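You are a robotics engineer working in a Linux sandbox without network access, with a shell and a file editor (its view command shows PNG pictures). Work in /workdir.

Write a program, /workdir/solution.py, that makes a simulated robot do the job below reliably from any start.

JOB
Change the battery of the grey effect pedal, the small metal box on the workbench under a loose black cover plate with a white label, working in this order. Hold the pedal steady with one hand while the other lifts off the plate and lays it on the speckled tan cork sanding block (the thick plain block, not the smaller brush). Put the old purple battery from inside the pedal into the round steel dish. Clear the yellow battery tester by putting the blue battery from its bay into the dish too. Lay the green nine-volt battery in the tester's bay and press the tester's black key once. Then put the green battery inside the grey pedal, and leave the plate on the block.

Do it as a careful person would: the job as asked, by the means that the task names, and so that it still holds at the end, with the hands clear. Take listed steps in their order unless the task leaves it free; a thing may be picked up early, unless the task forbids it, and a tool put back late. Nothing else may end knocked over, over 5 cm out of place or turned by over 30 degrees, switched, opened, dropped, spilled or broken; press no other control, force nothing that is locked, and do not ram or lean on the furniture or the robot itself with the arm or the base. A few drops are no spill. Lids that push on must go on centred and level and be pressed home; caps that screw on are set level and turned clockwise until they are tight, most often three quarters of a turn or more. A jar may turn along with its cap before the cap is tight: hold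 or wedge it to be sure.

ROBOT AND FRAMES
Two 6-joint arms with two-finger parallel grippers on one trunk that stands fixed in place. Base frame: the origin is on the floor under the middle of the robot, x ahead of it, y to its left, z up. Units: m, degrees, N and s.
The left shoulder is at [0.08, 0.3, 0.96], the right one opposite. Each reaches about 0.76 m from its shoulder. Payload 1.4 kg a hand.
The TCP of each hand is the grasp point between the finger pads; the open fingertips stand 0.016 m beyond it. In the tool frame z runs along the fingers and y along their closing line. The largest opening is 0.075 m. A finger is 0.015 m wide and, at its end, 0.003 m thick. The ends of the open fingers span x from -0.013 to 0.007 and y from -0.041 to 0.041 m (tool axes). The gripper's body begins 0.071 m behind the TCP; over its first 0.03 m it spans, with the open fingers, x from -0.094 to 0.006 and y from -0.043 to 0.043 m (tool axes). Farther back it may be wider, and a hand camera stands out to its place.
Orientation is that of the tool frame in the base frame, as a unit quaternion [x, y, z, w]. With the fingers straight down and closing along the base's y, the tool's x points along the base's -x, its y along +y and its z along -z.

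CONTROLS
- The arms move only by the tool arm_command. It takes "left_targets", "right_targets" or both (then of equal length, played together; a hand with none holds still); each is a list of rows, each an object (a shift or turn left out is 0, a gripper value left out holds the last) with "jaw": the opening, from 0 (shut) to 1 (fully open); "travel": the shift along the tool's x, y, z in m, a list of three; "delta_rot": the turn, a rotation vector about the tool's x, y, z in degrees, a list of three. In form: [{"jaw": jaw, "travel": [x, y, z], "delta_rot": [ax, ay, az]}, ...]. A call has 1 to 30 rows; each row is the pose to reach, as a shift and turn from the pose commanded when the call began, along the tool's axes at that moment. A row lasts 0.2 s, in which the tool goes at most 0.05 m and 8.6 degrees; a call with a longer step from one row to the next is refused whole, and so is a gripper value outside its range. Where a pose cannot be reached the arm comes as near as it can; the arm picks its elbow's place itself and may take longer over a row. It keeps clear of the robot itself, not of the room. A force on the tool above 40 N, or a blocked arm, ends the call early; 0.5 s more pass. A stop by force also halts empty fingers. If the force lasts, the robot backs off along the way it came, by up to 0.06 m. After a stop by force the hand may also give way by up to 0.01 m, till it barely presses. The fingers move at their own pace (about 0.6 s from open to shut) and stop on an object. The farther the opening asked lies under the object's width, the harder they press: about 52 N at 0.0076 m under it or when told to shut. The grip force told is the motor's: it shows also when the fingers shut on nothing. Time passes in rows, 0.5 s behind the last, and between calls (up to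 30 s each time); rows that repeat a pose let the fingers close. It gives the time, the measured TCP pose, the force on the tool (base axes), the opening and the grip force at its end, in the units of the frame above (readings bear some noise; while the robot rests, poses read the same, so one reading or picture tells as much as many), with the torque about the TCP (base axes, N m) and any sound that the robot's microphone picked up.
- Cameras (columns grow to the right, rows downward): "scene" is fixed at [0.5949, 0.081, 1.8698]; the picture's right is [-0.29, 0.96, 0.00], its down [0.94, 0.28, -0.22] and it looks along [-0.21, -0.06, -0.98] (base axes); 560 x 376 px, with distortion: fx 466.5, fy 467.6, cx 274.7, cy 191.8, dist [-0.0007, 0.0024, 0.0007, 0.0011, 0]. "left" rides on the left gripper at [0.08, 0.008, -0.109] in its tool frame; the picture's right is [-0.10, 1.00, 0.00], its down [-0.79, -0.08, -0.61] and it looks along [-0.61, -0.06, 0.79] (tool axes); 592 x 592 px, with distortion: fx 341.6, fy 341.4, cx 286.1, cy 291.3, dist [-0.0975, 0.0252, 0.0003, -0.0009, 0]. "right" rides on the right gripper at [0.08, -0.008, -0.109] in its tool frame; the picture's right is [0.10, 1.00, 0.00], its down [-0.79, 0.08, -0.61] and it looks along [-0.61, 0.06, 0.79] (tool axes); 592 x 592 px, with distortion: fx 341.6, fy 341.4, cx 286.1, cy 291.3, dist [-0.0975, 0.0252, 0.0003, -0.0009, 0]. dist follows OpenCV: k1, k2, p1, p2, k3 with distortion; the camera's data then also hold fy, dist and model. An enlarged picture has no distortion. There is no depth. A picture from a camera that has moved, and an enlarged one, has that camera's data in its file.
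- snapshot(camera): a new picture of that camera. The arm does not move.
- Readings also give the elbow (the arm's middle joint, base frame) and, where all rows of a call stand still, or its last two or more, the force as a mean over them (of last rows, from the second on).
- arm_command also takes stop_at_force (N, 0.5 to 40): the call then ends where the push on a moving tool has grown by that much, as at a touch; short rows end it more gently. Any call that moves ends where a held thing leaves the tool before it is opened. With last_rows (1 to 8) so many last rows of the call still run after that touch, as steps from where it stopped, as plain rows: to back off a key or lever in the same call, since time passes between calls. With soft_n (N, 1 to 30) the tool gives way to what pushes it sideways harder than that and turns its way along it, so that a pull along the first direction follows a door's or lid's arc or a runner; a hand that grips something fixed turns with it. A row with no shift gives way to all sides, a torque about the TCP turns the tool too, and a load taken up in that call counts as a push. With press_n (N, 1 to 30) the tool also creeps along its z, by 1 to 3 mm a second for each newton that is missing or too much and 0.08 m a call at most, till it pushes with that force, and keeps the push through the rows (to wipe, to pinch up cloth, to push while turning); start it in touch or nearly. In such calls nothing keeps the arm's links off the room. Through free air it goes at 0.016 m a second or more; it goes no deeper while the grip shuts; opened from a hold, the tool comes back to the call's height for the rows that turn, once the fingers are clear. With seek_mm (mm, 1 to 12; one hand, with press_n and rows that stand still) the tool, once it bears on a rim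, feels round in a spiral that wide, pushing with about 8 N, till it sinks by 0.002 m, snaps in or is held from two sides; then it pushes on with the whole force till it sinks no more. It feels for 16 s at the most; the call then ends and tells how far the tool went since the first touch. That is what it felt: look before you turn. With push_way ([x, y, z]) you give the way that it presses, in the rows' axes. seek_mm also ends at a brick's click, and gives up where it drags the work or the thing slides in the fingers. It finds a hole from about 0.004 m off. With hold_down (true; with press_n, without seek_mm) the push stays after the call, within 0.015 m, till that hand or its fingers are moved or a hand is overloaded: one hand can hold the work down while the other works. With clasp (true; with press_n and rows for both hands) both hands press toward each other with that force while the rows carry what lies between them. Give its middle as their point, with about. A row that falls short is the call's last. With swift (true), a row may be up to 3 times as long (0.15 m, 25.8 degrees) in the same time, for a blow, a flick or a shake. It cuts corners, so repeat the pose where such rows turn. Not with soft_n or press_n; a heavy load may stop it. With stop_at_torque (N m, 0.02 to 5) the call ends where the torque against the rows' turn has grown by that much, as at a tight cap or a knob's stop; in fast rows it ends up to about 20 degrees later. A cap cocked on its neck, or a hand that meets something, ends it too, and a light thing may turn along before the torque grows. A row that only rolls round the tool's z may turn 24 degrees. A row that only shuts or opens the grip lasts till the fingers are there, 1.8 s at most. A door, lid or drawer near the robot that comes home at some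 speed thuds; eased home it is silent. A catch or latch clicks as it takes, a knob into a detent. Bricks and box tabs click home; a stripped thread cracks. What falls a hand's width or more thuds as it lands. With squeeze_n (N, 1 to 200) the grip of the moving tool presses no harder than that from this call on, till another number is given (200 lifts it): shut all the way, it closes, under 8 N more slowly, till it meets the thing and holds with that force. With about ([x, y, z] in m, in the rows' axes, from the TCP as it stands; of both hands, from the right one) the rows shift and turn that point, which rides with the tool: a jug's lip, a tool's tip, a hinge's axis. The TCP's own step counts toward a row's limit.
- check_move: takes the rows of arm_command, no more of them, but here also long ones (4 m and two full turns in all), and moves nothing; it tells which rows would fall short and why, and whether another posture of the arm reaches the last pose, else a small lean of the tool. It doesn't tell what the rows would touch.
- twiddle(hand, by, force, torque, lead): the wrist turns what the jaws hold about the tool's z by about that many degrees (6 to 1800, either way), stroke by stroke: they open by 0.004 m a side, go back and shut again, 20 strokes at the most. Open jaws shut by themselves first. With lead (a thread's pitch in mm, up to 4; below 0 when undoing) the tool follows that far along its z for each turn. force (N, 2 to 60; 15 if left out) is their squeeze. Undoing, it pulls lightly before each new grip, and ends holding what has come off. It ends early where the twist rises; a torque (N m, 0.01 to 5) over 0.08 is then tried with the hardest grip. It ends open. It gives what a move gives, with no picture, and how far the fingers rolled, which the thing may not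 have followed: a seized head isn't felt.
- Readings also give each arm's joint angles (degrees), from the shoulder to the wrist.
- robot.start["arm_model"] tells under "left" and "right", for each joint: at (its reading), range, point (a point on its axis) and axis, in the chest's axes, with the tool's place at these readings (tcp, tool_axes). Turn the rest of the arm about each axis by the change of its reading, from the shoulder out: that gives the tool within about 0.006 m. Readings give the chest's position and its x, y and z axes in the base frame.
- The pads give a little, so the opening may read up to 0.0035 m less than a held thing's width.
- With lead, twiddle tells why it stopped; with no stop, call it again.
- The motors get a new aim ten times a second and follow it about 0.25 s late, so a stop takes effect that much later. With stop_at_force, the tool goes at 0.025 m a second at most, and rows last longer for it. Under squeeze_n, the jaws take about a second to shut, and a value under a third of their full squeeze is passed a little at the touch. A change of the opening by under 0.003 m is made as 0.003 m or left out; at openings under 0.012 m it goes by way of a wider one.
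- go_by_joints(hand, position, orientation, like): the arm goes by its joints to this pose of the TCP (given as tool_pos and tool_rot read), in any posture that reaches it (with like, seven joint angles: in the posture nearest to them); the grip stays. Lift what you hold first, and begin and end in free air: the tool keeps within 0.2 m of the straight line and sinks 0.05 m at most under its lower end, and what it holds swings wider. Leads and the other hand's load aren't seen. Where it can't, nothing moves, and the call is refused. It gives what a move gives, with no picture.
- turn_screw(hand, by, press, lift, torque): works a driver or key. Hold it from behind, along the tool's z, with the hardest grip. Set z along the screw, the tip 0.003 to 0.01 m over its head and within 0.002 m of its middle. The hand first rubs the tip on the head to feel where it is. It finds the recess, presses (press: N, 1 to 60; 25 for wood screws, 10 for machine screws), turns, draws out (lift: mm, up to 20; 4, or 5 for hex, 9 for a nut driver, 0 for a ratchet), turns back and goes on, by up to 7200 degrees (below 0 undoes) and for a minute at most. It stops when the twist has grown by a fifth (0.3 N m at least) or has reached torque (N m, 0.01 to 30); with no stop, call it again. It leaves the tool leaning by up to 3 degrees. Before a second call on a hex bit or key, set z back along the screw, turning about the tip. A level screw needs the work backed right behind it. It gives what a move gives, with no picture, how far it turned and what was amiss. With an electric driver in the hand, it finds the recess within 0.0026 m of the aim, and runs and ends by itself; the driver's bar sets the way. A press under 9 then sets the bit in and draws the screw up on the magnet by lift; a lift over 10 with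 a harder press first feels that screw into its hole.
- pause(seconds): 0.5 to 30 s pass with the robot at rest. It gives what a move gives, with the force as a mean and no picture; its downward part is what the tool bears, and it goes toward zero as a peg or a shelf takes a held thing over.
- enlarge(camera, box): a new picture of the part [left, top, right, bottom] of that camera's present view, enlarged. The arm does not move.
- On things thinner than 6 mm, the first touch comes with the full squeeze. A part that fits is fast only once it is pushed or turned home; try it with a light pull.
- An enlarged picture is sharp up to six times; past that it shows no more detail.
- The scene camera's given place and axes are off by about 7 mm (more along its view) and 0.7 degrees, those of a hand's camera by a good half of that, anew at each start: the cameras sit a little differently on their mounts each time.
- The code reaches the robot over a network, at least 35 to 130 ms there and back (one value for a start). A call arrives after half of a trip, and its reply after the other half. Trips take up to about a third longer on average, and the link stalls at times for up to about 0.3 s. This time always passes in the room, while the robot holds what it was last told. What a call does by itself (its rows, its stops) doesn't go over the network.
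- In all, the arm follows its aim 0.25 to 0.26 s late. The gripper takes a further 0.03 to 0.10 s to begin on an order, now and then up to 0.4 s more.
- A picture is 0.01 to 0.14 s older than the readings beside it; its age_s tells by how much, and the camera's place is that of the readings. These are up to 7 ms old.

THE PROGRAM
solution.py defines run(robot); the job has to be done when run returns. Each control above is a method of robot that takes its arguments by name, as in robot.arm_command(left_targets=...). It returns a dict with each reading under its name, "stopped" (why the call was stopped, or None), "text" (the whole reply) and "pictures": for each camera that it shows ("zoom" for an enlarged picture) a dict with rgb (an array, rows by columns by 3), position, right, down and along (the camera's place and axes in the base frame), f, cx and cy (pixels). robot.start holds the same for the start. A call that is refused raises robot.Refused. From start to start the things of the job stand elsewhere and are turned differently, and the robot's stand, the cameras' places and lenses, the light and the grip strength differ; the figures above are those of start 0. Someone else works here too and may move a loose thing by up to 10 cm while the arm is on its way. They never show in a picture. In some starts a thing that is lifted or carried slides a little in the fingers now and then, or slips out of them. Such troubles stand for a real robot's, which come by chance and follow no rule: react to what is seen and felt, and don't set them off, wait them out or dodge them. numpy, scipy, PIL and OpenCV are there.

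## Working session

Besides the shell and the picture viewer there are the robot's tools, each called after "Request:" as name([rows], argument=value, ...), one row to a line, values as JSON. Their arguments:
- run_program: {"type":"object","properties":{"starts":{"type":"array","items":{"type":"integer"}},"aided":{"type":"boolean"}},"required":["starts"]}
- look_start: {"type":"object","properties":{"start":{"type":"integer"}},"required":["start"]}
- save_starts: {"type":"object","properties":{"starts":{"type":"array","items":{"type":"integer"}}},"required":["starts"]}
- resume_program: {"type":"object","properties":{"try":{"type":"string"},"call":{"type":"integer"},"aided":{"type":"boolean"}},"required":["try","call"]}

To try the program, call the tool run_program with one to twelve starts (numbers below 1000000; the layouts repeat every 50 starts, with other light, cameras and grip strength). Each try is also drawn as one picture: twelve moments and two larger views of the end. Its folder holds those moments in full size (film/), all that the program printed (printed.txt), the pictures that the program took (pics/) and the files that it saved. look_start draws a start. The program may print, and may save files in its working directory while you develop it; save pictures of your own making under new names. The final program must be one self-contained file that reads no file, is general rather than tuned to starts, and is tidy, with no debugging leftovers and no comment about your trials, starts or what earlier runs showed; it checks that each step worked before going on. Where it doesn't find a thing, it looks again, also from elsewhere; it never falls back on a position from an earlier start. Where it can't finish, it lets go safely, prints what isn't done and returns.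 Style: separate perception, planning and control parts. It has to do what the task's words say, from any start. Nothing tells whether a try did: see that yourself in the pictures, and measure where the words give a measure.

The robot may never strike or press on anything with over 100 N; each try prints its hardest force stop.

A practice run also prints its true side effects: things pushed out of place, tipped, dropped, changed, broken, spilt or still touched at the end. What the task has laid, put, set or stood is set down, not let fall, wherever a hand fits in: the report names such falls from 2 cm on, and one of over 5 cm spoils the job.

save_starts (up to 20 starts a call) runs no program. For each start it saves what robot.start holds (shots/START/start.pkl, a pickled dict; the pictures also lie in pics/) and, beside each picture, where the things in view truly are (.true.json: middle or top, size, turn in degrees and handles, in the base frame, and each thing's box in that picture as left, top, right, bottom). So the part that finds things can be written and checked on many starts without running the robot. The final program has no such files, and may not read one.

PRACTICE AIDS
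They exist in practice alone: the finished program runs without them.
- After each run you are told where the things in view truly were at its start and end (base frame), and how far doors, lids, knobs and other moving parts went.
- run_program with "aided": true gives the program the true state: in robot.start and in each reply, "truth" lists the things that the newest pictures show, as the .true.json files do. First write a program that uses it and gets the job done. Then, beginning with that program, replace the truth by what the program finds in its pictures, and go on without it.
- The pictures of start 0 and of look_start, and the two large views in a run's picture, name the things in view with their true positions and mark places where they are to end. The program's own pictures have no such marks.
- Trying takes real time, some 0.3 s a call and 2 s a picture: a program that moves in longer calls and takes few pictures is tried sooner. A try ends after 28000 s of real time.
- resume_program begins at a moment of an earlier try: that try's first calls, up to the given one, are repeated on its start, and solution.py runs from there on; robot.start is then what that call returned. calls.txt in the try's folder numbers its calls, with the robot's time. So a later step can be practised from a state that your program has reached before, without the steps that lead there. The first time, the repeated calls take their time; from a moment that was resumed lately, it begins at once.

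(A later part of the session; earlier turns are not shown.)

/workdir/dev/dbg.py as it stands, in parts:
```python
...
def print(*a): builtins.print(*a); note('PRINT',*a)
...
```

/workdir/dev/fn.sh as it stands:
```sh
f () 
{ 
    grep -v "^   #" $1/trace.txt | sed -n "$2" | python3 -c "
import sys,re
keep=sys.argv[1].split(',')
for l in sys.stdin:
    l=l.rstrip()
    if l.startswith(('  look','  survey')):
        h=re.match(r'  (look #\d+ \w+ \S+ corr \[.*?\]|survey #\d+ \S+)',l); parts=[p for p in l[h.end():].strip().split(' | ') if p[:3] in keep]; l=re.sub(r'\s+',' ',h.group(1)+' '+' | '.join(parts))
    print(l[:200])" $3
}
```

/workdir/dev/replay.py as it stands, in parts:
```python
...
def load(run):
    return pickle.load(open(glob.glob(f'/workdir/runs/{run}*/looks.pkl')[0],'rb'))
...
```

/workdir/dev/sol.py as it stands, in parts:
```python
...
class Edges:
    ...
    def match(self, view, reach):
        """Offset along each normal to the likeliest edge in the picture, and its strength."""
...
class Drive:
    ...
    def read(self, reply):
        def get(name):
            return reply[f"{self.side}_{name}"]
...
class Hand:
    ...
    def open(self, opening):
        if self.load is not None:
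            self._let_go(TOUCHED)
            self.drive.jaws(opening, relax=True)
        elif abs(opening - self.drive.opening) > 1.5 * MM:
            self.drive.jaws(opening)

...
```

Request:
run_program(starts=[39,35,31,33,37,32,12,4], aided=true)

```text
start 39: the program ran to its end; ended at 562 s after 251 calls; force stops 0; side effects: none; picture: runs/025_start39/film.png
truly, at the start (base frame, m): grey effect pedal middle [0.52, -0.07, 0.904], turned 0.0 degrees; pedal base plate middle [0.495, -0.064, 0.929], turned 0.0 degrees; sanding block middle [0.44, 0.051, 0.895], turned 75.0 degrees; old nine-volt battery middle [0.548, -0.071, 0.904], turned -90.0 degrees; steel parts dish middle [0.6, 0.1, 0.901], turned -90.0 degrees; blue nine-volt battery middle [0.552, -0.225, 0.902], turned -90.0 degrees; green nine-volt battery middle [0.475, -0.144, 0.888], turned 179.0 degrees; tester bay top [0.552, -0.223, 0.894], turned -90.0 degrees; battery test key middle [0.552, -0.285, 0.909], slid to -0.0 (shut 0.0, open 0.002); battery tester middle [0.57, -0.25, 0.893], turned -90.0 degrees; grey pedal jack middle [0.496, -0.109, 0.902], turned to 0.0 degrees (shut 0.0, open 8.0); volume pot middle [0.725, 0.27, 0.903], turned -90.0 degrees; pot holding block middle [0.725, 0.255, 0.895], turned -90.0 degrees; red hookup wire middle [0.725, 0.238, 0.908], turned -90.0 degrees
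truly, at the end (base frame, m): grey effect pedal middle [0.541, -0.043, 0.904], turned -29.0 degrees; pedal base plate middle [0.443, 0.049, 0.911], turned -106.0 degrees; sanding block middle [0.44, 0.051, 0.895], turned 75.0 degrees; old nine-volt battery middle [0.585, 0.085, 0.902], turned -150.0 degrees; steel parts dish middle [0.6, 0.1, 0.901], turned -90.0 degrees; blue nine-volt battery middle [0.619, 0.118, 0.902], turned -31.0 degrees; green nine-volt battery middle [0.572, -0.054, 0.904], turned -119.0 degrees; tester bay top [0.54, -0.225, 0.894], turned -105.0 degrees; battery test key middle [0.524, -0.284, 0.909], slid to -0.0 (shut 0.0, open 0.002); battery tester middle [0.55, -0.255, 0.893], turned -105.0 degrees; grey pedal jack middle [0.501, -0.065, 0.902], turned to 0.0 degrees (shut 0.0, open 8.0)
truly, parts that move: battery test key slides from 0 (shut) to 2 (open) mm: -0 at the start, -0 to 2 on the way, -0 at the end; grey pedal jack turns from 0 (shut) to 8 (open) degrees: 0 at the start, 0 to 0 on the way, 0 at the end
Trying again: the plate is not where it was.
Trying again: the blue battery is not where it was.
The battery is changed.
real time 721

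start 35: the program ran to its end; ended at 424 s after 228 calls; force stops 0; side effects: none; picture: runs/025_start35/film.png
truly, at the start (base frame, m): grey effect pedal middle [0.52, -0.02, 0.904], turned 0.0 degrees; pedal base plate middle [0.495, -0.014, 0.929], turned 0.0 degrees; sanding block middle [0.478, 0.258, 0.895], turned 88.0 degrees; old nine-volt battery middle [0.548, -0.021, 0.904], turned -90.0 degrees; steel parts dish middle [0.6, 0.15, 0.901], turned -90.0 degrees; blue nine-volt battery middle [0.552, -0.175, 0.902], turned -90.0 degrees; green nine-volt battery middle [0.407, -0.166, 0.888], turned 103.0 degrees; tester bay top [0.552, -0.173, 0.894], turned -90.0 degrees; battery test key middle [0.552, -0.235, 0.909], slid to -0.0 (shut 0.0, open 0.002); battery tester middle [0.57, -0.2, 0.893], turned -90.0 degrees; grey pedal jack middle [0.496, -0.059, 0.902], turned to 0.0 degrees (shut 0.0, open 8.0); pot holding block middle [0.725, 0.305, 0.895], turned -90.0 degrees; desoldering wick middle [0.741, 0.164, 0.884], turned -20.0 degrees; top bench drawer middle [0.585, -0.62, 0.76], slid to 0.0 (shut 0.0, open 0.36)
truly, at the end (base frame, m): grey effect pedal middle [0.519, -0.02, 0.904], turned 0.0 degrees; pedal base plate middle [0.483, 0.258, 0.911], turned -92.0 degrees; old nine-volt battery middle [0.608, 0.125, 0.902], turned 0.0 degrees; steel parts dish middle [0.6, 0.15, 0.901], turned -90.0 degrees; blue nine-volt battery middle [0.603, 0.176, 0.902], turned 0.0 degrees; green nine-volt battery middle [0.546, -0.02, 0.904], turned -90.0 degrees; tester bay top [0.546, -0.174, 0.894], turned -88.0 degrees; battery test key middle [0.548, -0.236, 0.909], slid to -0.0 (shut 0.0, open 0.002); battery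 tester middle [0.564, -0.2, 0.893], turned -88.0 degrees; grey pedal jack middle [0.495, -0.058, 0.902], turned to 0.0 degrees (shut 0.0, open 8.0)
truly, parts that move: battery test key slides from 0 (shut) to 2 (open) mm: -0 at the start, -0 to 2 on the way, -0 at the end; grey pedal jack turns from 0 (shut) to 8 (open) degrees: 0 at the start, 0 to 0 on the way, 0 at the end; top bench drawer slides from 0 (shut) to 360 (open) mm: 0 at the start, 0 to 0 on the way, 0 at the end
Trying again: the blue battery is not where it was.
The battery is changed.
real time 539

start 31: the program ran to its end; ended at 421 s after 215 calls; force stops 0; side effects: none; picture: runs/025_start31/film.png
truly, at the start (base frame, m): grey effect pedal middle [0.52, 0.03, 0.904], turned 0.0 degrees; pedal base plate middle [0.495, 0.036, 0.929], turned 0.0 degrees; sanding block middle [0.433, 0.127, 0.895], turned 1.0 degrees; old nine-volt battery middle [0.548, 0.029, 0.904], turned -90.0 degrees; steel parts dish middle [0.6, 0.2, 0.901], turned -90.0 degrees; blue nine-volt battery middle [0.552, -0.125, 0.902], turned -90.0 degrees; green nine-volt battery middle [0.425, -0.063, 0.888], turned -65.0 degrees; tester bay top [0.552, -0.123, 0.894], turned -90.0 degrees; battery test key middle [0.552, -0.185, 0.909], slid to -0.0 (shut 0.0, open 0.002); battery tester middle [0.57, -0.15, 0.893], turned -90.0 degrees; top bench drawer middle [0.585, -0.57, 0.76], slid to 0.0 (shut 0.0, open 0.36); desoldering wick middle [0.741, 0.214, 0.884], turned -20.0 degrees; red plectrum middle [0.714, 0.145, 0.881], turned -60.0 degrees; spare guitar neck middle [0.728, -0.409, 0.89], turned -90.0 degrees; blue plectrum middle [0.71, 0.109, 0.881], turned 10.0 degrees
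truly, at the end (base frame, m): grey effect pedal middle [0.519, 0.028, 0.904], turned -1.0 degrees; pedal base plate middle [0.44, 0.127, 0.911], turned 1.0 degrees; sanding block middle [0.433, 0.127, 0.895], turned 1.0 degrees; old nine-volt battery middle [0.581, 0.18, 0.902], turned -60.0 degrees; steel parts dish middle [0.6, 0.2, 0.901], turned -90.0 degrees; blue nine-volt battery middle [0.621, 0.218, 0.902], turned -60.0 degrees; green nine-volt battery middle [0.549, 0.029, 0.904], turned -90.0 degrees; tester bay top [0.557, -0.123, 0.894], turned -90.0 degrees; battery test key middle [0.556, -0.185, 0.909], slid to -0.0 (shut 0.0, open 0.002); battery tester middle [0.574, -0.15, 0.893], turned -90.0 degrees; grey pedal jack middle [0.495, -0.01, 0.902], turned to 0.0 degrees (shut 0.0, open 8.0)
truly, parts that move: battery test key slides from 0 (shut) to 2 (open) mm: -0 at the start, -0 to 2 on the way, -0 at the end; top bench drawer slides from 0 (shut) to 360 (open) mm: 0 at the start, 0 to 0 on the way, 0 at the end; grey pedal jack turns from 0 (shut) to 8 (open) degrees: 0 at the start, 0 to 0 on the way, 0 at the end
The battery is changed.
real time 573

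start 33: the program ran to its end; ended at 457 s after 233 calls; force stops 0; side effects: none; picture: runs/025_start33/film.png
truly, at the start (base frame, m): grey effect pedal middle [0.52, 0.03, 0.904], turned 0.0 degrees; pedal base plate middle [0.495, 0.036, 0.929], turned 0.0 degrees; sanding block middle [0.445, 0.135, 0.895], turned 32.0 degrees; old nine-volt battery middle [0.548, 0.029, 0.904], turned -90.0 degrees; steel parts dish middle [0.607, 0.154, 0.901], turned 180.0 degrees; blue nine-volt battery middle [0.552, -0.125, 0.902], turned -90.0 degrees; green nine-volt battery middle [0.432, -0.099, 0.888], turned 47.0 degrees; tester bay top [0.552, -0.123, 0.894], turned -90.0 degrees; battery test key middle [0.552, -0.185, 0.909], slid to -0.0 (shut 0.0, open 0.002); battery tester middle [0.57, -0.15, 0.893], turned -90.0 degrees; top bench drawer middle [0.585, -0.57, 0.76], slid to 0.0 (shut 0.0, open 0.36); desoldering wick middle [0.741, 0.214, 0.884], turned -20.0 degrees; red plectrum middle [0.714, 0.145, 0.881], turned -60.0 degrees; spare guitar neck middle [0.728, -0.409, 0.89], turned -90.0 degrees; blue plectrum middle [0.71, 0.109, 0.881], turned 10.0 degrees
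truly, at the end (base frame, m): grey effect pedal middle [0.52, 0.029, 0.904], turned -2.0 degrees; pedal base plate middle [0.448, 0.134, 0.911], turned 32.0 degrees; sanding block middle [0.445, 0.135, 0.895], turned 32.0 degrees; old nine-volt battery middle [0.607, 0.179, 0.902], turned 0.0 degrees; steel parts dish middle [0.607, 0.154, 0.901], turned 180.0 degrees; blue nine-volt battery middle [0.593, 0.136, 0.902], turned -30.0 degrees; green nine-volt battery middle [0.549, 0.03, 0.904], turned -92.0 degrees; tester bay top [0.553, -0.126, 0.894], turned -89.0 degrees; battery test key middle [0.553, -0.187, 0.909], slid to -0.0 (shut 0.0, open 0.002); battery tester middle [0.571, -0.152, 0.893], turned -89.0 degrees; grey pedal jack middle [0.495, -0.009, 0.902], turned to 0.0 degrees (shut 0.0, open 8.0)
truly, parts that move: battery test key slides from 0 (shut) to 2 (open) mm: -0 at the start, -0 to 2 on the way, -0 at the end; top bench drawer slides from 0 (shut) to 360 (open) mm: 0 at the start, 0 to 0 on the way, 0 at the end; grey pedal jack turns from 0 (shut) to 8 (open) degrees: 0 at the start, 0 to 0 on the way, 0 at the end
Trying again: the green battery is not where it was.
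The battery is changed.
real time 593

start 37: the program ran to its end; ended at 452 s after 217 calls; force stops 0; side effects: none; picture: runs/025_start37/film.png
truly, at the start (base frame, m): grey effect pedal middle [0.52, 0.03, 0.904], turned 0.0 degrees; pedal base plate middle [0.495, 0.036, 0.929], turned 0.0 degrees; sanding block middle [0.435, 0.199, 0.895], turned -169.0 degrees; old nine-volt battery middle [0.548, 0.029, 0.904], turned -90.0 degrees; steel parts dish middle [0.6, 0.2, 0.901], turned -90.0 degrees; blue nine-volt battery middle [0.552, -0.125, 0.902], turned -90.0 degrees; green nine-volt battery middle [0.469, -0.079, 0.888], turned -149.0 degrees; tester bay top [0.552, -0.123, 0.894], turned -90.0 degrees; battery test key middle [0.552, -0.185, 0.909], slid to -0.0 (shut 0.0, open 0.002); battery tester middle [0.57, -0.15, 0.893], turned -90.0 degrees; grey pedal jack middle [0.496, -0.009, 0.902], turned to 0.0 degrees (shut 0.0, open 8.0); top bench drawer middle [0.585, -0.57, 0.76], slid to 0.0 (shut 0.0, open 0.36); pot holding block middle [0.725, 0.355, 0.895], turned -90.0 degrees; red hookup wire middle [0.725, 0.338, 0.908], turned -90.0 degrees; volume pot middle [0.725, 0.37, 0.903], turned -90.0 degrees; desoldering wick middle [0.741, 0.214, 0.884], turned -20.0 degrees
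truly, at the end (base frame, m): grey effect pedal middle [0.519, 0.03, 0.904], turned 0.0 degrees; pedal base plate middle [0.442, 0.199, 0.911], turned 11.0 degrees; sanding block middle [0.435, 0.199, 0.895], turned -169.0 degrees; old nine-volt battery middle [0.601, 0.175, 0.902], turned 0.0 degrees; steel parts dish middle [0.6, 0.2, 0.901], turned -90.0 degrees; blue nine-volt battery middle [0.603, 0.227, 0.902], turned 0.0 degrees; green nine-volt battery middle [0.546, 0.028, 0.904], turned -81.0 degrees; tester bay top [0.556, -0.128, 0.894], turned -89.0 degrees; battery test key middle [0.557, -0.189, 0.909], slid to -0.0 (shut 0.0, open 0.002); battery tester middle [0.574, -0.154, 0.893], turned -89.0 degrees; grey pedal jack middle [0.495, -0.009, 0.902], turned to 0.0 degrees (shut 0.0, open 8.0)
truly, parts that move: battery test key slides from 0 (shut) to 2 (open) mm: -0 at the start, -0 to 2 on the way, -0 at the end; grey pedal jack turns from 0 (shut) to 8 (open) degrees: 0 at the start, 0 to 0 on the way, 0 at the end; top bench drawer slides from 0 (shut) to 360 (open) mm: 0 at the start, 0 to 0 on the way, 0 at the end
The battery is changed.
real time 613

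start 32: the program ran to its end; ended at 398 s after 214 calls; force stops 0; side effects: none; picture: runs/025_start32/film.png
truly, at the start (base frame, m): grey effect pedal middle [0.52, -0.02, 0.904], turned 0.0 degrees; pedal base plate middle [0.495, -0.014, 0.929], turned 0.0 degrees; sanding block middle [0.447, 0.178, 0.895], turned 26.0 degrees; old nine-volt battery middle [0.548, -0.021, 0.904], turned -90.0 degrees; steel parts dish middle [0.6, 0.15, 0.901], turned -90.0 degrees; blue nine-volt battery middle [0.552, -0.175, 0.902], turned -90.0 degrees; green nine-volt battery middle [0.416, -0.055, 0.888], turned 52.0 degrees; tester bay top [0.552, -0.173, 0.894], turned -90.0 degrees; battery test key middle [0.552, -0.235, 0.909], slid to -0.0 (shut 0.0, open 0.002); battery tester middle [0.57, -0.2, 0.893], turned -90.0 degrees; grey pedal jack middle [0.496, -0.059, 0.902], turned to 0.0 degrees (shut 0.0, open 8.0); pot holding block middle [0.725, 0.305, 0.895], turned -90.0 degrees; volume pot middle [0.725, 0.32, 0.903], turned -90.0 degrees; desoldering wick middle [0.741, 0.164, 0.884], turned -20.0 degrees; top bench drawer middle [0.585, -0.62, 0.76], slid to 0.0 (shut 0.0, open 0.36)
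truly, at the end (base frame, m): grey effect pedal middle [0.52, -0.017, 0.904], turned 1.0 degrees; pedal base plate middle [0.452, 0.178, 0.911], turned 26.0 degrees; old nine-volt battery middle [0.581, 0.167, 0.902], turned 30.0 degrees; steel parts dish middle [0.6, 0.15, 0.901], turned -90.0 degrees; blue nine-volt battery middle [0.624, 0.132, 0.902], turned -119.0 degrees; green nine-volt battery middle [0.553, -0.015, 0.904], turned -90.0 degrees; tester bay top [0.555, -0.173, 0.894], turned -90.0 degrees; battery test key middle [0.555, -0.235, 0.909], slid to -0.0 (shut 0.0, open 0.002); battery tester middle [0.573, -0.2, 0.893], turned -90.0 degrees; grey pedal jack middle [0.496, -0.056, 0.902], turned to 0.0 degrees (shut 0.0, open 8.0)
truly, parts that move: battery test key slides from 0 (shut) to 2 (open) mm: -0 at the start, -0 to 2 on the way, -0 at the end; grey pedal jack turns from 0 (shut) to 8 (open) degrees: 0 at the start, 0 to 0 on the way, 0 at the end; top bench drawer slides from 0 (shut) to 360 (open) mm: 0 at the start, 0 to 0 on the way, 0 at the end
The battery is changed.
real time 519

start 12: the program ran to its end; ended at 500 s after 238 calls; force stops 0; side effects: none; picture: runs/025_start12/film.png
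truly, at the start (base frame, m): grey effect pedal middle [0.47, 0.03, 0.904], turned 0.0 degrees; pedal base plate middle [0.445, 0.036, 0.929], turned 0.0 degrees; sanding block middle [0.397, 0.188, 0.895], turned 53.0 degrees; old nine-volt battery middle [0.498, 0.029, 0.904], turned -90.0 degrees; steel parts dish middle [0.55, 0.2, 0.901], turned -90.0 degrees; blue nine-volt battery middle [0.502, -0.125, 0.902], turned -90.0 degrees; green nine-volt battery middle [0.454, -0.076, 0.888], turned 90.0 degrees; tester bay top [0.502, -0.123, 0.894], turned -90.0 degrees; battery test key middle [0.502, -0.185, 0.909], slid to -0.0 (shut 0.0, open 0.002); battery tester middle [0.52, -0.15, 0.893], turned -90.0 degrees; desoldering wick middle [0.691, 0.214, 0.884], turned -20.0 degrees; top bench drawer middle [0.535, -0.57, 0.76], slid to 0.0 (shut 0.0, open 0.36); red plectrum middle [0.664, 0.145, 0.881], turned -60.0 degrees; blue plectrum middle [0.66, 0.109, 0.881], turned 10.0 degrees; spare guitar neck middle [0.678, -0.409, 0.89], turned -90.0 degrees; scorched soldering board middle [0.715, 0.365, 0.883], turned -90.0 degrees
truly, at the end (base frame, m): grey effect pedal middle [0.471, 0.029, 0.904], turned 1.0 degrees; pedal base plate middle [0.399, 0.189, 0.911], turned 54.0 degrees; old nine-volt battery middle [0.571, 0.219, 0.902], turned -60.0 degrees; steel parts dish middle [0.55, 0.2, 0.901], turned -90.0 degrees; blue nine-volt battery middle [0.532, 0.182, 0.902], turned -149.0 degrees; green nine-volt battery middle [0.503, 0.029, 0.904], turned -90.0 degrees; tester bay top [0.499, -0.123, 0.894], turned -89.0 degrees; battery test key middle [0.499, -0.184, 0.909], slid to -0.0 (shut 0.0, open 0.002); battery tester middle [0.517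, -0.149, 0.893], turned -89.0 degrees; grey pedal jack middle [0.447, -0.01, 0.902], turned to 0.0 degrees (shut 0.0, open 8.0); volume pot middle [0.675, 0.37, 0.903], turned -90.0 degrees; red hookup wire middle [0.675, 0.338, 0.908], turned -90.0 degrees; pot holding block middle [0.675, 0.355, 0.895], turned -90.0 degrees
truly, parts that move: battery test key slides from 0 (shut) to 2 (open) mm: -0 at the start, -0 to 2 on the way, -0 at the end; top bench drawer slides from 0 (shut) to 360 (open) mm: 0 at the start, 0 to 0 on the way, 0 at the end; second bench drawer slides from 0 (shut) to 360 (open) mm: 0 at the start, 0 to 0 on the way, 0 at the end; grey pedal jack turns from 0 (shut) to 8 (open) degrees: 0 at the start, 0 to 0 on the way, 0 at the end
Trying again: the fingers do not get round the pedal's wall.
Trying again: the blue battery is not where it was.
The battery is changed.
real time 608

start 4: the program ran to its end; ended at 466 s after 244 calls; force stops 0; side effects: none; picture: runs/025_start4/film.png
truly, at the start (base frame, m): grey effect pedal middle [0.52, -0.07, 0.904], turned 0.0 degrees; pedal base plate middle [0.495, -0.064, 0.929], turned 0.0 degrees; sanding block middle [0.44, 0.068, 0.895], turned -122.0 degrees; old nine-volt battery middle [0.548, -0.071, 0.904], turned -90.0 degrees; steel parts dish middle [0.591, 0.1, 0.901], turned -83.0 degrees; blue nine-volt battery middle [0.552, -0.225, 0.902], turned -90.0 degrees; green nine-volt battery middle [0.485, -0.183, 0.888], turned 0.0 degrees; tester bay top [0.552, -0.223, 0.894], turned -90.0 degrees; battery test key middle [0.552, -0.285, 0.909], slid to -0.0 (shut 0.0, open 0.002); grey pedal jack middle [0.496, -0.109, 0.902], turned to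 0.0 degrees (shut 0.0, open 8.0); battery tester middle [0.57, -0.25, 0.893], turned -90.0 degrees
truly, at the end (base frame, m): grey effect pedal middle [0.527, -0.057, 0.904], turned -7.0 degrees; pedal base plate middle [0.444, 0.067, 0.911], turned -31.0 degrees; sanding block middle [0.44, 0.068, 0.895], turned -122.0 degrees; old nine-volt battery middle [0.579, 0.087, 0.902], turned -149.0 degrees; steel parts dish middle [0.591, 0.1, 0.901], turned -83.0 degrees; blue nine-volt battery middle [0.576, 0.118, 0.902], turned -151.0 degrees; green nine-volt battery middle [0.556, -0.061, 0.904], turned -97.0 degrees; tester bay top [0.554, -0.222, 0.894], turned -90.0 degrees; battery test key middle [0.553, -0.283, 0.909], slid to -0.0 (shut 0.0, open 0.002); battery tester middle [0.571, -0.248, 0.893], turned -90.0 degrees; grey pedal jack middle [0.498, -0.093, 0.902], turned to 0.0 degrees (shut 0.0, open 8.0)
truly, parts that move: battery test key slides from 0 (shut) to 2 (open) mm: -0 at the start, -0 to 2 on the way, -0 at the end; grey pedal jack turns from 0 (shut) to 8 (open) degrees: 0 at the start, 0 to 0 on the way, 0 at the end
Trying again: the left arm stopped (stopped in row 1 (right hand): the held thing left the tool; the commanded pose is now the measured one).
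The battery is changed.
real time 651
```

```bash
cd /workdir; cat > dev/t42.py <<'E'
"""When do the pedal, tester, dish and block truly move, and during which approach?"""
import pickle,glob,re,sys,numpy as np
np.set_printoptions(suppress=True,precision=0,linewidth=200)
for pat in sys.argv[1:]:
  for f in sorted(glob.glob(f'/workdir/runs/{pat}/looks.pkl')):
    run=f.split('/')[-2]; D=pickle.load(open(f,'rb')); L=[l for l in D['looks'] if 'n' in l]
    lines=open(f.replace('looks.pkl','trace.txt')).read().split('\n'); ctx={}; cur=''; hist=[]
    for ln in lines:
        if ln.startswith(' approach'): cur=re.sub(r'at \[.*?\]','',ln[10:]).replace(' battery','')
        m=re.match(r'  (look|survey) #(\d+)',ln)
        if m: ctx[int(m[2])]=cur
    for a,b in zip(L,L[1:]):
        for n in ('pedal','tester','block','dish'):
            if n in a['truth'] and n in b['truth']:
                d=(np.array(b['truth'][n]['centre'])-a['truth'][n]['centre'])*1e3; y=(b['truth'][n]['yaw']-a['truth'][n]['yaw']+180)%360-180
                if np.linalg.norm(d)>4.5 or abs(y)>3.5: print(run,f"#{a['n']}-{b['n']}",n,d[:2],'%d deg'%y,'|',ctx.get(a['n']))
    del D
E
timeout 550 python3 dev/t42.py '025_*' '021_*' '020_*' '019_*' | sed 's/  */ /g'
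```

```text
025_start35 #166-171 tester [-7. 1.] 2 deg | right tester cost 1.26 yaw -90 pitch -14 roll 7 open 30
025_start39 #26-30 pedal [21. 27.] -29 deg | right pedal cost 3.33 yaw 62 pitch 55 roll 0 open 26
025_start39 #209-214 tester [-24. -2.] -14 deg | right tester cost 2.17 yaw 90 pitch 25 roll -6 open 30
025_start4 #23-30 pedal [ 6. 11.] -6 deg | right pedal cost 2.82 yaw 53 pitch 55 roll 0 open 22
021_start32 #222-226 tester [6. 0.] 0 deg | right green cost 4.40 yaw -0 pitch 30 roll -0 open 68
021_start33 #148-153 tester [ 1. -6.] 2 deg | right tester cost 1.63 yaw 0 pitch 23 roll -1 open 52
021_start39 #23-27 pedal [3. 8.] -7 deg | right pedal cost 3.38 yaw 62 pitch 55 roll 0 open 26
```

```bash
cd /workdir/runs; . ../dev/fn.sh; sed -n '/ #17 /,/ #31 /p' 025_start39/trace.txt | sed 's/  */ /g' | cut -c1-170; echo ...; sed -n '/ #19[0-9] /,/ #216 /p' 025_start39/trace.txt | sed 's/  */ /g; s/ pla [^|]*|//; s/ ped [^|]*|//' | cut -c1-200 | head -60; echo; sed -n '/ #17 /,/ #31 /p' 025_start4/trace.txt | sed 's/  */ /g' | cut -c1-170
```

```text
 #17 t=52 right rows=1 jaw=26.0 [ 493.7 -65.4 1017.7] w=26.4 g=0 F= [-5. -2.6 -2.1]
 approach right pedal cost 3.33 at [568. -90.3 933.5] yaw 62 pitch 55 roll 0 open 26
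 #18 t=55 right rows=12 [ 569.7 -104.4 976.8] w=26.4 g=0 F= [5.2 1.2 2.1]
 look #19 right 1.0s/m49 corr [ 1.9 0.3 -3.8 0.3 1.2 0.2] pla 0.62/69 e[-7.4 16.2 0.5]0 | ped 0.86/119 e[-5.9 17.9 0. ]1 | tes 0.79/33 e[-3.6 16.2 0. ]0 | dis? 0.00/0 e[-
 #20 t=57 right rows=2 [ 566.5 -102.1 965.1] w=26.4 g=0 F= [ 4.7 -0.3 0.5]
 look #21 right 0.5s/m50 corr [ 1. -1.7 0.1 0.1 -0.1 -0. ] ped 0.77/69 e[-6.6 18.6 0. ]1 | tes 0.85/41 e[-3.8 16.8 0. ]1
 steer miss [1.1 3.2 2.9 0.3] angle 0.3
 #22 t=58 right rows=2 [566.4 -97.3 967.8] w=26.4 g=0 F= [-1.2 -0.1 -0.6]
 #23 t=60 right rows=2 [566. -99. 966.7] w=26.4 g=0 F= [0.8 0.2 0.1]
 look #24 right 0.5s/m49 corr [-0.4 0.4 0.1 0. -0. 0. ] ped 0.76/69 e[-6.3 18.5 0. ]1 | tes 0.79/32 e[-3.7 16.6 -0. ]1
 steer miss [-1.5 0.4 1.3 0. ] angle 0.7
 #25 t=61 right rows=2 [568. -99.3 967.8] w=26.4 g=0 F= [2.5 1.1 1.7]
 look #26 right 0.5s/m49 corr [-0.1 0.3 0.2 0. -0. 0. ] ped 0.77/68 e[-6.1 18.5 0. ]1 | tes 0.80/33 e[-3.7 16.3 -0. ]1
 steer miss [ 0.1 -0.4 0.1 0.1] angle 0.9
 #27 t=63 right rows=5 [568.7 -99.3 952.4] w=26.4 g=0 F= [-0.5 0.4 2.3]
 lowered; off by [0.7 0.3 2.5] () {'slack': 0.0025}
 #28 t=66 right rows=1 jaw=0.0 [568.4 -98.4 953.1] w=2.6 g=14 F= [-1. -0.4 1.6]
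 approach left plate cost 1.78 at [432.1 -47.9 936.8] yaw 0 pitch 35 roll 0 open 75
 #29 t=72 left rows=25 [417.4 -60.8 954.3] w=74.9 g=0 F= [-4. 5.1 -0.6]
 look #30 left 4.0s/m31 corr [-2.5 -1. -1.2 -0.4 1.1 0.1] pla? 0.54/145 e[-33.4 -24.8 0.5]30 | ped? 0.31/83 e[-27.1 -8.5 0. ]30 | tes 0.82/111 e[-4.9 16.9 -0. ]1 | blo 0.
PRINT Trying again: the plate is not where it was.
 #31 t=82 left rows=25 [ 280.3 327.2 1057.3] w=74.9 g=0 F= [ 2.5 -0.6 2.6]
...
 #190 t=440 left rows=3 jaw=30.0 [625.2 117.6 921.7] w=29.7 g=0 F= [ 0.4 -0.3 1.8]
 #191 t=441 left rows=3 [626.3 117.3 936. ] w=29.7 g=0 F= [-3.6 0.2 -1. ]
INSPECT blue battery
 #192 t=443 left rows=7 [582.5 126.6 995.8] w=29.7 g=0 F= [-6.1 2.9 -4.7]
 look #193 left 4.5s/m38 corr [ 1.4 1.1 0.4 -0.2 0. 0.1] dis 0.94/180 e[-6.7 15.9 -0. ] | pur 0.83/39 e[-6.3 14.4 0. ]2 | blu 0.21/39 e[-5.8 16.1 -0.1]2
MOVE green battery
INSPECT green battery
 #194 t=452 left rows=20 [ 282.3 323.6 1062.2] w=29.7 g=0 F= [ 1.3 -0.9 2.9]
 #195 t=457 right rows=19 [ 477.3 -132.5 999.2] w=51.8 g=0 F= [1.4 0.3 2.1]
 look #196 right 10.4s/m11 corr [-0.7 0.2 0. -0.1 0.3 0. ] tes 0.87/236 e[-4.9 16.2 0. ]0 | dis 0.85/129 e[-7.4 15.6 -0. ] | pur 0.67/50 e[-21.4 4.5 17.5]10 | gre 0.91/50 e[-0.7 16.3 -1.3]-179
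 plan 1.8s ('right green battery cost 1.85 at [ 466.8 -129.7 904.2] yaw -0 pitch 26 roll 6 open 46', '->', 'tester', '')
 #197 t=470 right rows=1 jaw=46.0 [ 477.6 -132.3 998.8] w=45.9 g=0 F= [1. 0.4 0.7]
 approach right green battery cost 1.85 at [ 466.8 -129.7 904.2] yaw -0 pitch 26 roll 6 open 46
 #198 t=472 right rows=6 [ 470.8 -134.2 970.5] w=45.9 g=0 F= [6.8 4. 1.9]
 look #199 right 1.3s/m49 corr [-0.6 2. -0.2 -0.2 -0.2 0.1] tes 0.79/230 e[-5.7 15.8 0. ]0 | dis 0.83/127 e[-7.8 15.7 -0. ] | pur 0.79/42 e[-21.4 4.5 17.6]10 | blu 0.61/34 e[-6.2 16.4 -0.2]2 | gre 0.9
 #200 t=475 right rows=5 [ 471.7 -138.9 928.5] w=45.9 g=0 F= [-3.4 -0.7 -0.4]
 look #201 right 4.1s/m48 corr [ 0.6 0.3 1.1 0.1 -0. 0.1] tes 0.80/133 e[-6.5 16.3 0. ]1 | dis 0.89/107 e[-8. 14.7 -0. ] | pur? 0.15/17 e[-21.4 4.5 17.6]10 | gre 0.91/43 e[-3. 15.8 -1. ]1
 steer miss [ 0.7 -0.2 2.4 -0.1] angle 0.3
 #202 t=481 right rows=5 [ 472.1 -137. 911.2] w=45.9 g=0 F= [-0.2 -1.1 2.7]
 lowered; off by [ 0.4 1.1 -1.1] (0.0, np.float64(0.004197400720974927)) {}
 #203 t=482 right rows=1 jaw=0.0 [ 472.8 -137.7 911.2] w=25.1 g=57 F= [-0.3 0.2 2.7]
 #204 t=483 right rows=3 [ 470.6 -137.3 923.3] w=25.1 g=57 F= [ 0.8 -0.5 -2. ]
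 look #205 right 2.2s/m48 corr [ 0.7 -1. -1.6 -0. 0. -0.2] tes 0.75/178 e[-6.5 16.9 0. ]1 | dis 0.83/103 e[-8.6 15.1 -0. ] | pur? 0.28/28 e[-21.4 4.5 17.6]10 | gre* 0.96/19 e[-1.8 15.5 -1.5]2
 grip [ 4. 0.2 15.7] yaw -1 pitch 25 roll 6 load tilt [ 0.4 -4.6]
 approach right tester cost 2.17 at [ 545.9 -212.3 922.9] yaw 90 pitch 25 roll -6 open 30
 #206 t=491 right rows=23 [ 549. -226.1 982. ] w=25.1 g=57 F= [-6.4 0.2 -2.4]
 look #207 right 0.5s/m10 corr [-3.6 0.8 -0.5 0. 0.4 -0. ] tes 0.95/158 e[-5.7 16.8 0. ]0 | gre* 0.89/17 e[-6.3 20.4 -2.4]1
 grip [ 3.6 0.3 15.9] yaw 90 pitch 25 roll -9 load tilt [-0.3 9.9]
 #208 t=493 right rows=4 [ 555.1 -226.9 953. ] w=25.1 g=57 F= [-8.8 0.7 -3.4]
 look #209 right 0.6s/m9 corr [ 0. -0.5 1.1 -0.2 0. 0. ] tes 0.93/171 e[-5.7 17.1 0. ]-0 | gre* 0.92/19 e[-5.6 18.7 -0.9]1
 grip [ 3.7 0.3 15.4] yaw 90 pitch 25 roll -6 load tilt [-0.5 7.1]
 steer miss [ 1. 0.4 -3.8 -0.6] angle 0.7
 #210 t=496 right rows=8 [ 553.9 -225.7 926.2] w=25.1 g=58 F= [7.4 0.5 2.6]
 lowered; off by [-0.6 0.7 -2.9] () {'push': 0.004, 'slack': 0.003}
 #211 t=497 right rows=3 jaw=30.0 [ 553.3 -225.6 926.3] w=28.7 g=0 F= [-3.4 -0.4 -1.3]
 #212 t=499 right rows=3 [ 549.1 -225.7 939.7] w=28.7 g=0 F= [-7.2 -0.1 -3.7]
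INSPECT green battery
 #213 t=503 right rows=19 [ 539.9 -221.2 1022.8] w=30.4 g=0 F= [6.8 0.1 3.1]
 look #214 right 4.5s/m18 corr [ 3.3 -1.1 -2.2 0.4 -0.2 0.1] tes 0.91/214 e[-2.7 17.3 0. ]0 | gre 0.94/39 e[-2.9 16.6 0.3]1
 #215 t=509 right rows=1 jaw=0.0 [ 540. -221.1 1024.9] w=0.0 g=42 F= [2.9 0.2 1.6]
 approach right tester cost 0.28 at [ 519.7 -266.4 928.1] yaw 0 pitch 15 roll -0 open 0
 #216 t=510 right rows=4 [ 526.2 -280.6 968.3] w=0.0 g=42 F= [6.6 0.6 1.4]

 #17 t=59 right rows=1 jaw=22.0 [ 496.5 -70.4 1011.9] w=22.1 g=0 F= [-6.1 -2.9 -4. ]
 approach right pedal cost 2.82 at [ 574.7 -103.6 935.5] yaw 53 pitch 55 roll 0 open 22
 #18 t=62 right rows=11 [ 572.2 -106.2 976.2] w=22.1 g=0 F= [ 4.6 1.5 -0.1]
 look #19 right 2.6s/m57 corr [ 1.4 0.4 -1.4 0.3 -0.5 0. ] pla 0.72/137 e[2.1 2.2 0.5]-2 | ped 0.00/0 e[2. 6.3 0. ]-0 | blo? 0.16/12 e[3.2 3.7 0. ]0 | dis 0.78/65 e[ 3.1 
 #20 t=66 right rows=3 [ 571.5 -104.3 959.5] w=22.1 g=0 F= [-5.1 -2.1 -1.2]
 look #21 right 2.8s/m57 corr [ 0.4 -2.3 1.1 -0. 0.1 -0.2] pla 0.64/58 e[2.1 1.2 0.5]-1 | ped 0.43/15 e[1.2 6.6 0. ]-1 | tes 0.67/31 e[1.2 6.7 0. ]0
 steer miss [ 3.6 1. -1. -0.2] angle 0.2
 #22 t=70 right rows=2 [ 569.7 -101.7 959.8] w=22.1 g=0 F= [-2.1 -0.6 -0.5]
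 look #23 right 1.8s/m56 corr [ 0.1 0.2 -0.1 -0.1 0. 0. ] pla 0.69/61 e[2.3 0.7 0.5]-1 | ped 0.41/9 e[1.1 6.9 0. ]-1 | tes 0.58/22 e[1.1 6.8 0. ]-0
 steer miss [ 0.7 -0.2 -1.3 -0.2] angle 1.5
 #24 t=73 right rows=5 [ 568.7 -101.5 942.5] w=22.1 g=0 F= [ 0. -0.7 2. ]
 lowered; off by [-0.5 -0.1 0. ] () {'slack': 0.0025}
 #25 t=75 right rows=1 jaw=0.0 [ 572.9 -100.3 947.7] w=5.5 g=23 F= [-5. -4.1 2.8]
 approach left plate cost 4.62 at [441.9 -61.9 936.8] yaw -1 pitch 35 roll 0 open 75
 #26 t=76 left rows=26 [ 272.7 338.2 1055.9] w=75.0 g=0 F= [ 2. -1.1 2.5] stopped=stopped in row 1 (right hand): the held thing left the tool; the commanded pose is now t
PRINT Trying again: the left arm stopped (stopped in row 1 (right hand): the held thing left the tool; the commanded pose is now the measured one).
MOVE plate
 #27 t=77 right rows=1 jaw=22.0 [574.5 -98.4 951.2] w=22.0 g=0 F= [ 0.7 -0.3 -0.2]
 #28 t=78 right rows=2 [579.3 -97.7 967. ] w=22.0 g=0 F= [ 1.1 -0.2 -2.9]
INSPECT plate
 #29 t=81 right rows=13 [ 470.7 -70.2 1044.9] w=22.0 g=0 F= [-3.5 -3.3 -3.3]
 look #30 right 4.8s/m21 corr [-0.2 0.7 -0.5 0.1 0.1 -0.2] pla 0.85/206 e[2.1 4.5 0.5]-1 | ped 0.91/131 e[2.8 5. 0. ]-0 | tes 0.85/172 e[1.4 5.1 0. ]-0 | blo 0.93/104 e[2
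INSPECT pedal
 #31 t=92 right rows=3 [ 499.1 -63.7 1023.3] w=22.0 g=0 F= [-5.4 -2.8 -3. ]
```

```bash
cd /workdir; sed -n '/^def pedal_shape/,/^def plate_shape/p' src/20_shapes.py; sed -n '/^def tester_shape/,/^def block_shape/p' src/20_shapes.py; grep -n "^BAY\|^KEY\|^COMPART" src/*.py; grep -h "approach.*pedal cost.* open \(18\|22\|26\)$" runs/02[015]_*/trace.txt runs/019*/trace.txt | sed 's/at \[.*\]//; s/cost [0-9.]*//; s/roll -*0//' | awk '{print $2,int($5/10)*10,$7,$9}' | sort | uniq -c
```

```text
def pedal_shape():
    shape = Shape().outline((-61, 61), (-37, 37), (-11, 24), 0.8, "warm", 1, corner=5)
    shape.rectangle((-58, 58), (-34, 34), 24, "light", 1, corner=4)
    for s in (1, -1):
        shape.box(sorted((58 * s, 61 * s)), (-37, 37), (-11, 24))
        shape.box((-61, 61), sorted((34 * s, 37 * s)), (-11, 24))
    shape.patch("wood", -1, around(59, 35)).patch("wood", 1, around(78, 54), around(66, 42))
    shape.box((-32, -16), (-43, -37), (-10, 6))
    return shape.box((-61, 61), (-37, 37), (-11, -8)).box((-55, 55), (-31, 31), (-24, -11)).done()


def tester_shape():
    shape = Shape(360).rectangle((-48.5, 1.5), (8.6, 30.6), 13.6, "light", -1)
    shape.rectangle((-51.8, 4.8), (6.1, 33), 13.4, "yellow", 1, corner=2)
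    shape.circle(35, -18.2, 17, 7.8, "yellow", 1)
    shape.outline((-59.6, 60.1), (-40.3, 39.7), (-11, 13), 2.5, "yellow", -1)
    # Along the bay and the key the case is lower than its overall box.
    shape.rows = [r for r in shape.rows if r[12] < 0 or r[1] > 0 or r[2] < 0]
    shape.patch("yellow", 1, around(58, 38), within((-56, 6), (-36, 34)))
    shape.patch("yellow", -0.5, within((-50, 3), (7, 32)))
    shape.patch("yellow", -0.7, around(72, 52), around(63, 43))
    shape.box((-60, 60), (-40, 40), (-13, 1)).box((-60, 60), (-1, 40), (1, 13))
    shape.box((1, 60), (-35, -1), (1, 13)).box((27, 43), (-26, -10), (13, 18))
    return shape.box((-60, 18), (-40, -35), (1, 9)).box((-60, -55), (-35, -1), (1, 9)).done()


def block_shape():
    """From above its bright top tells best, from low down its rough silhouette."""
    side = Shape().outline((-55, 55), (-31, 31), (-15, 15), 2.0, "speckle", -1)
    # Smooth sandpaper covers the lower part of the long sides.
    side.rows = [r for r in side.rows if r[2] > 0 or abs(r[4]) > 0.5]
    for s in (1, -1):
        side.edge((-53, 31 * s, 2), (53, 31 * s, 2), s * Y, -Z, "speckle", -1)
    shape = Shape().rectangle((-54.5, 54.5), (-30.5, 30.5), 14, "cork", -1, corner=4)
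    shape.side_rows = np.array(side.rows)
    shape.patch("speckled", 1, around(52, 28)).patch("speckled", -1, around(70, 46), around(59, 35))
    return shape.box((-55, 55), (-31, 31), (-15, 15)).done()


def dish_shape():
    shape = DishShape(1).circle(0, 0, DishShape.TOP, DishShape.RIM + 0.5, "warm", 1)
    shape.patch("pale", 1, disc(72)).patch("pale", -1, disc(92), disc(78))
    return shape.box((-75, 75), (-75, 75), (-21, 21)).done()


def battery_shape(colour):
    """The terminals are at the +x end, the print on the +z face."""
    shape = Shape(colour=colour).outline((-24, 21), (-13, 13), (-8.5, 8.5), 2.0, colour, -1)
    shape.patch(colour, 1.3, within((-23, 20), (-12, 12)))
    shape.patch(colour, -1.3, within((-34, 31), (-23, 23)), within((-26, 23), (-15, 15)))
    return shape.box((-24, 24), (-13, 13), (-8.5, 8.5)).done()


def fingers_shape(opening):
    """The outlines of both fingertips as the hand's camera sees them, in the tool frame."""
    shape = Shape()
    shape.STEP = 1.2
    for s in (1, -1):
        def at(x, y, z):
            return x, s * (opening / MM / 2 + y), z
        for a, b, side in ((at(6.5, 3.2, 13), at(6.5, 6.8, -12), s * Y),
                           (at(6.0, 0.3, 15.8), at(6.0, 2.5, 15.8), Z),
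                           (at(5.0, 0, 16), at(-4, 0, 16), -s * Y),
                           (at(-6, 0, 15), at(-28, 0.5, -9), -s * Y)):
            shape.edge(a, b, X, side, "backdrop", 1)
    return shape.done()


def tester_shape():
    shape = Shape(360).rectangle((-48.5, 1.5), (8.6, 30.6), 13.6, "light", -1)
    shape.rectangle((-51.8, 4.8), (6.1, 33), 13.4, "yellow", 1, corner=2)
    shape.circle(35, -18.2, 17, 7.8, "yellow", 1)
    shape.outline((-59.6, 60.1), (-40.3, 39.7), (-11, 13), 2.5, "yellow", -1)
    # Along the bay and the key the case is lower than its overall box.
    shape.rows = [r for r in shape.rows if r[12] < 0 or r[1] > 0 or r[2] < 0]
    shape.patch("yellow", 1, around(58, 38), within((-56, 6), (-36, 34)))
    shape.patch("yellow", -0.5, within((-50, 3), (7, 32)))
    shape.patch("yellow", -0.7, around(72, 52), around(63, 43))
    shape.box((-60, 60), (-40, 40), (-13, 1)).box((-60, 60), (-1, 40), (1, 13))
    shape.box((1, 60), (-35, -1), (1, 13)).box((27, 43), (-26, -10), (13, 18))
    return shape.box((-60, 18), (-40, -35), (1, 9)).box((-60, -55), (-35, -1), (1, 9)).done()


def block_shape():
src/20_shapes.py:61:BAY, KEY, COMPARTMENT = np.array([(-26, -18, 1), (35, -18.2, 18), (29, 0, -8)]) * MM
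      2 right 50 40 22
      1 right 50 45 22
      2 right 50 50 22
      2 right 50 55 22
      1 right 60 40 18
      5 right 60 45 26
      2 right 60 55 22
      4 right 60 55 26
      2 right 80 50 18
      1 right 90 35 18
     11 right 90 50 18
      5 right 90 55 18
```

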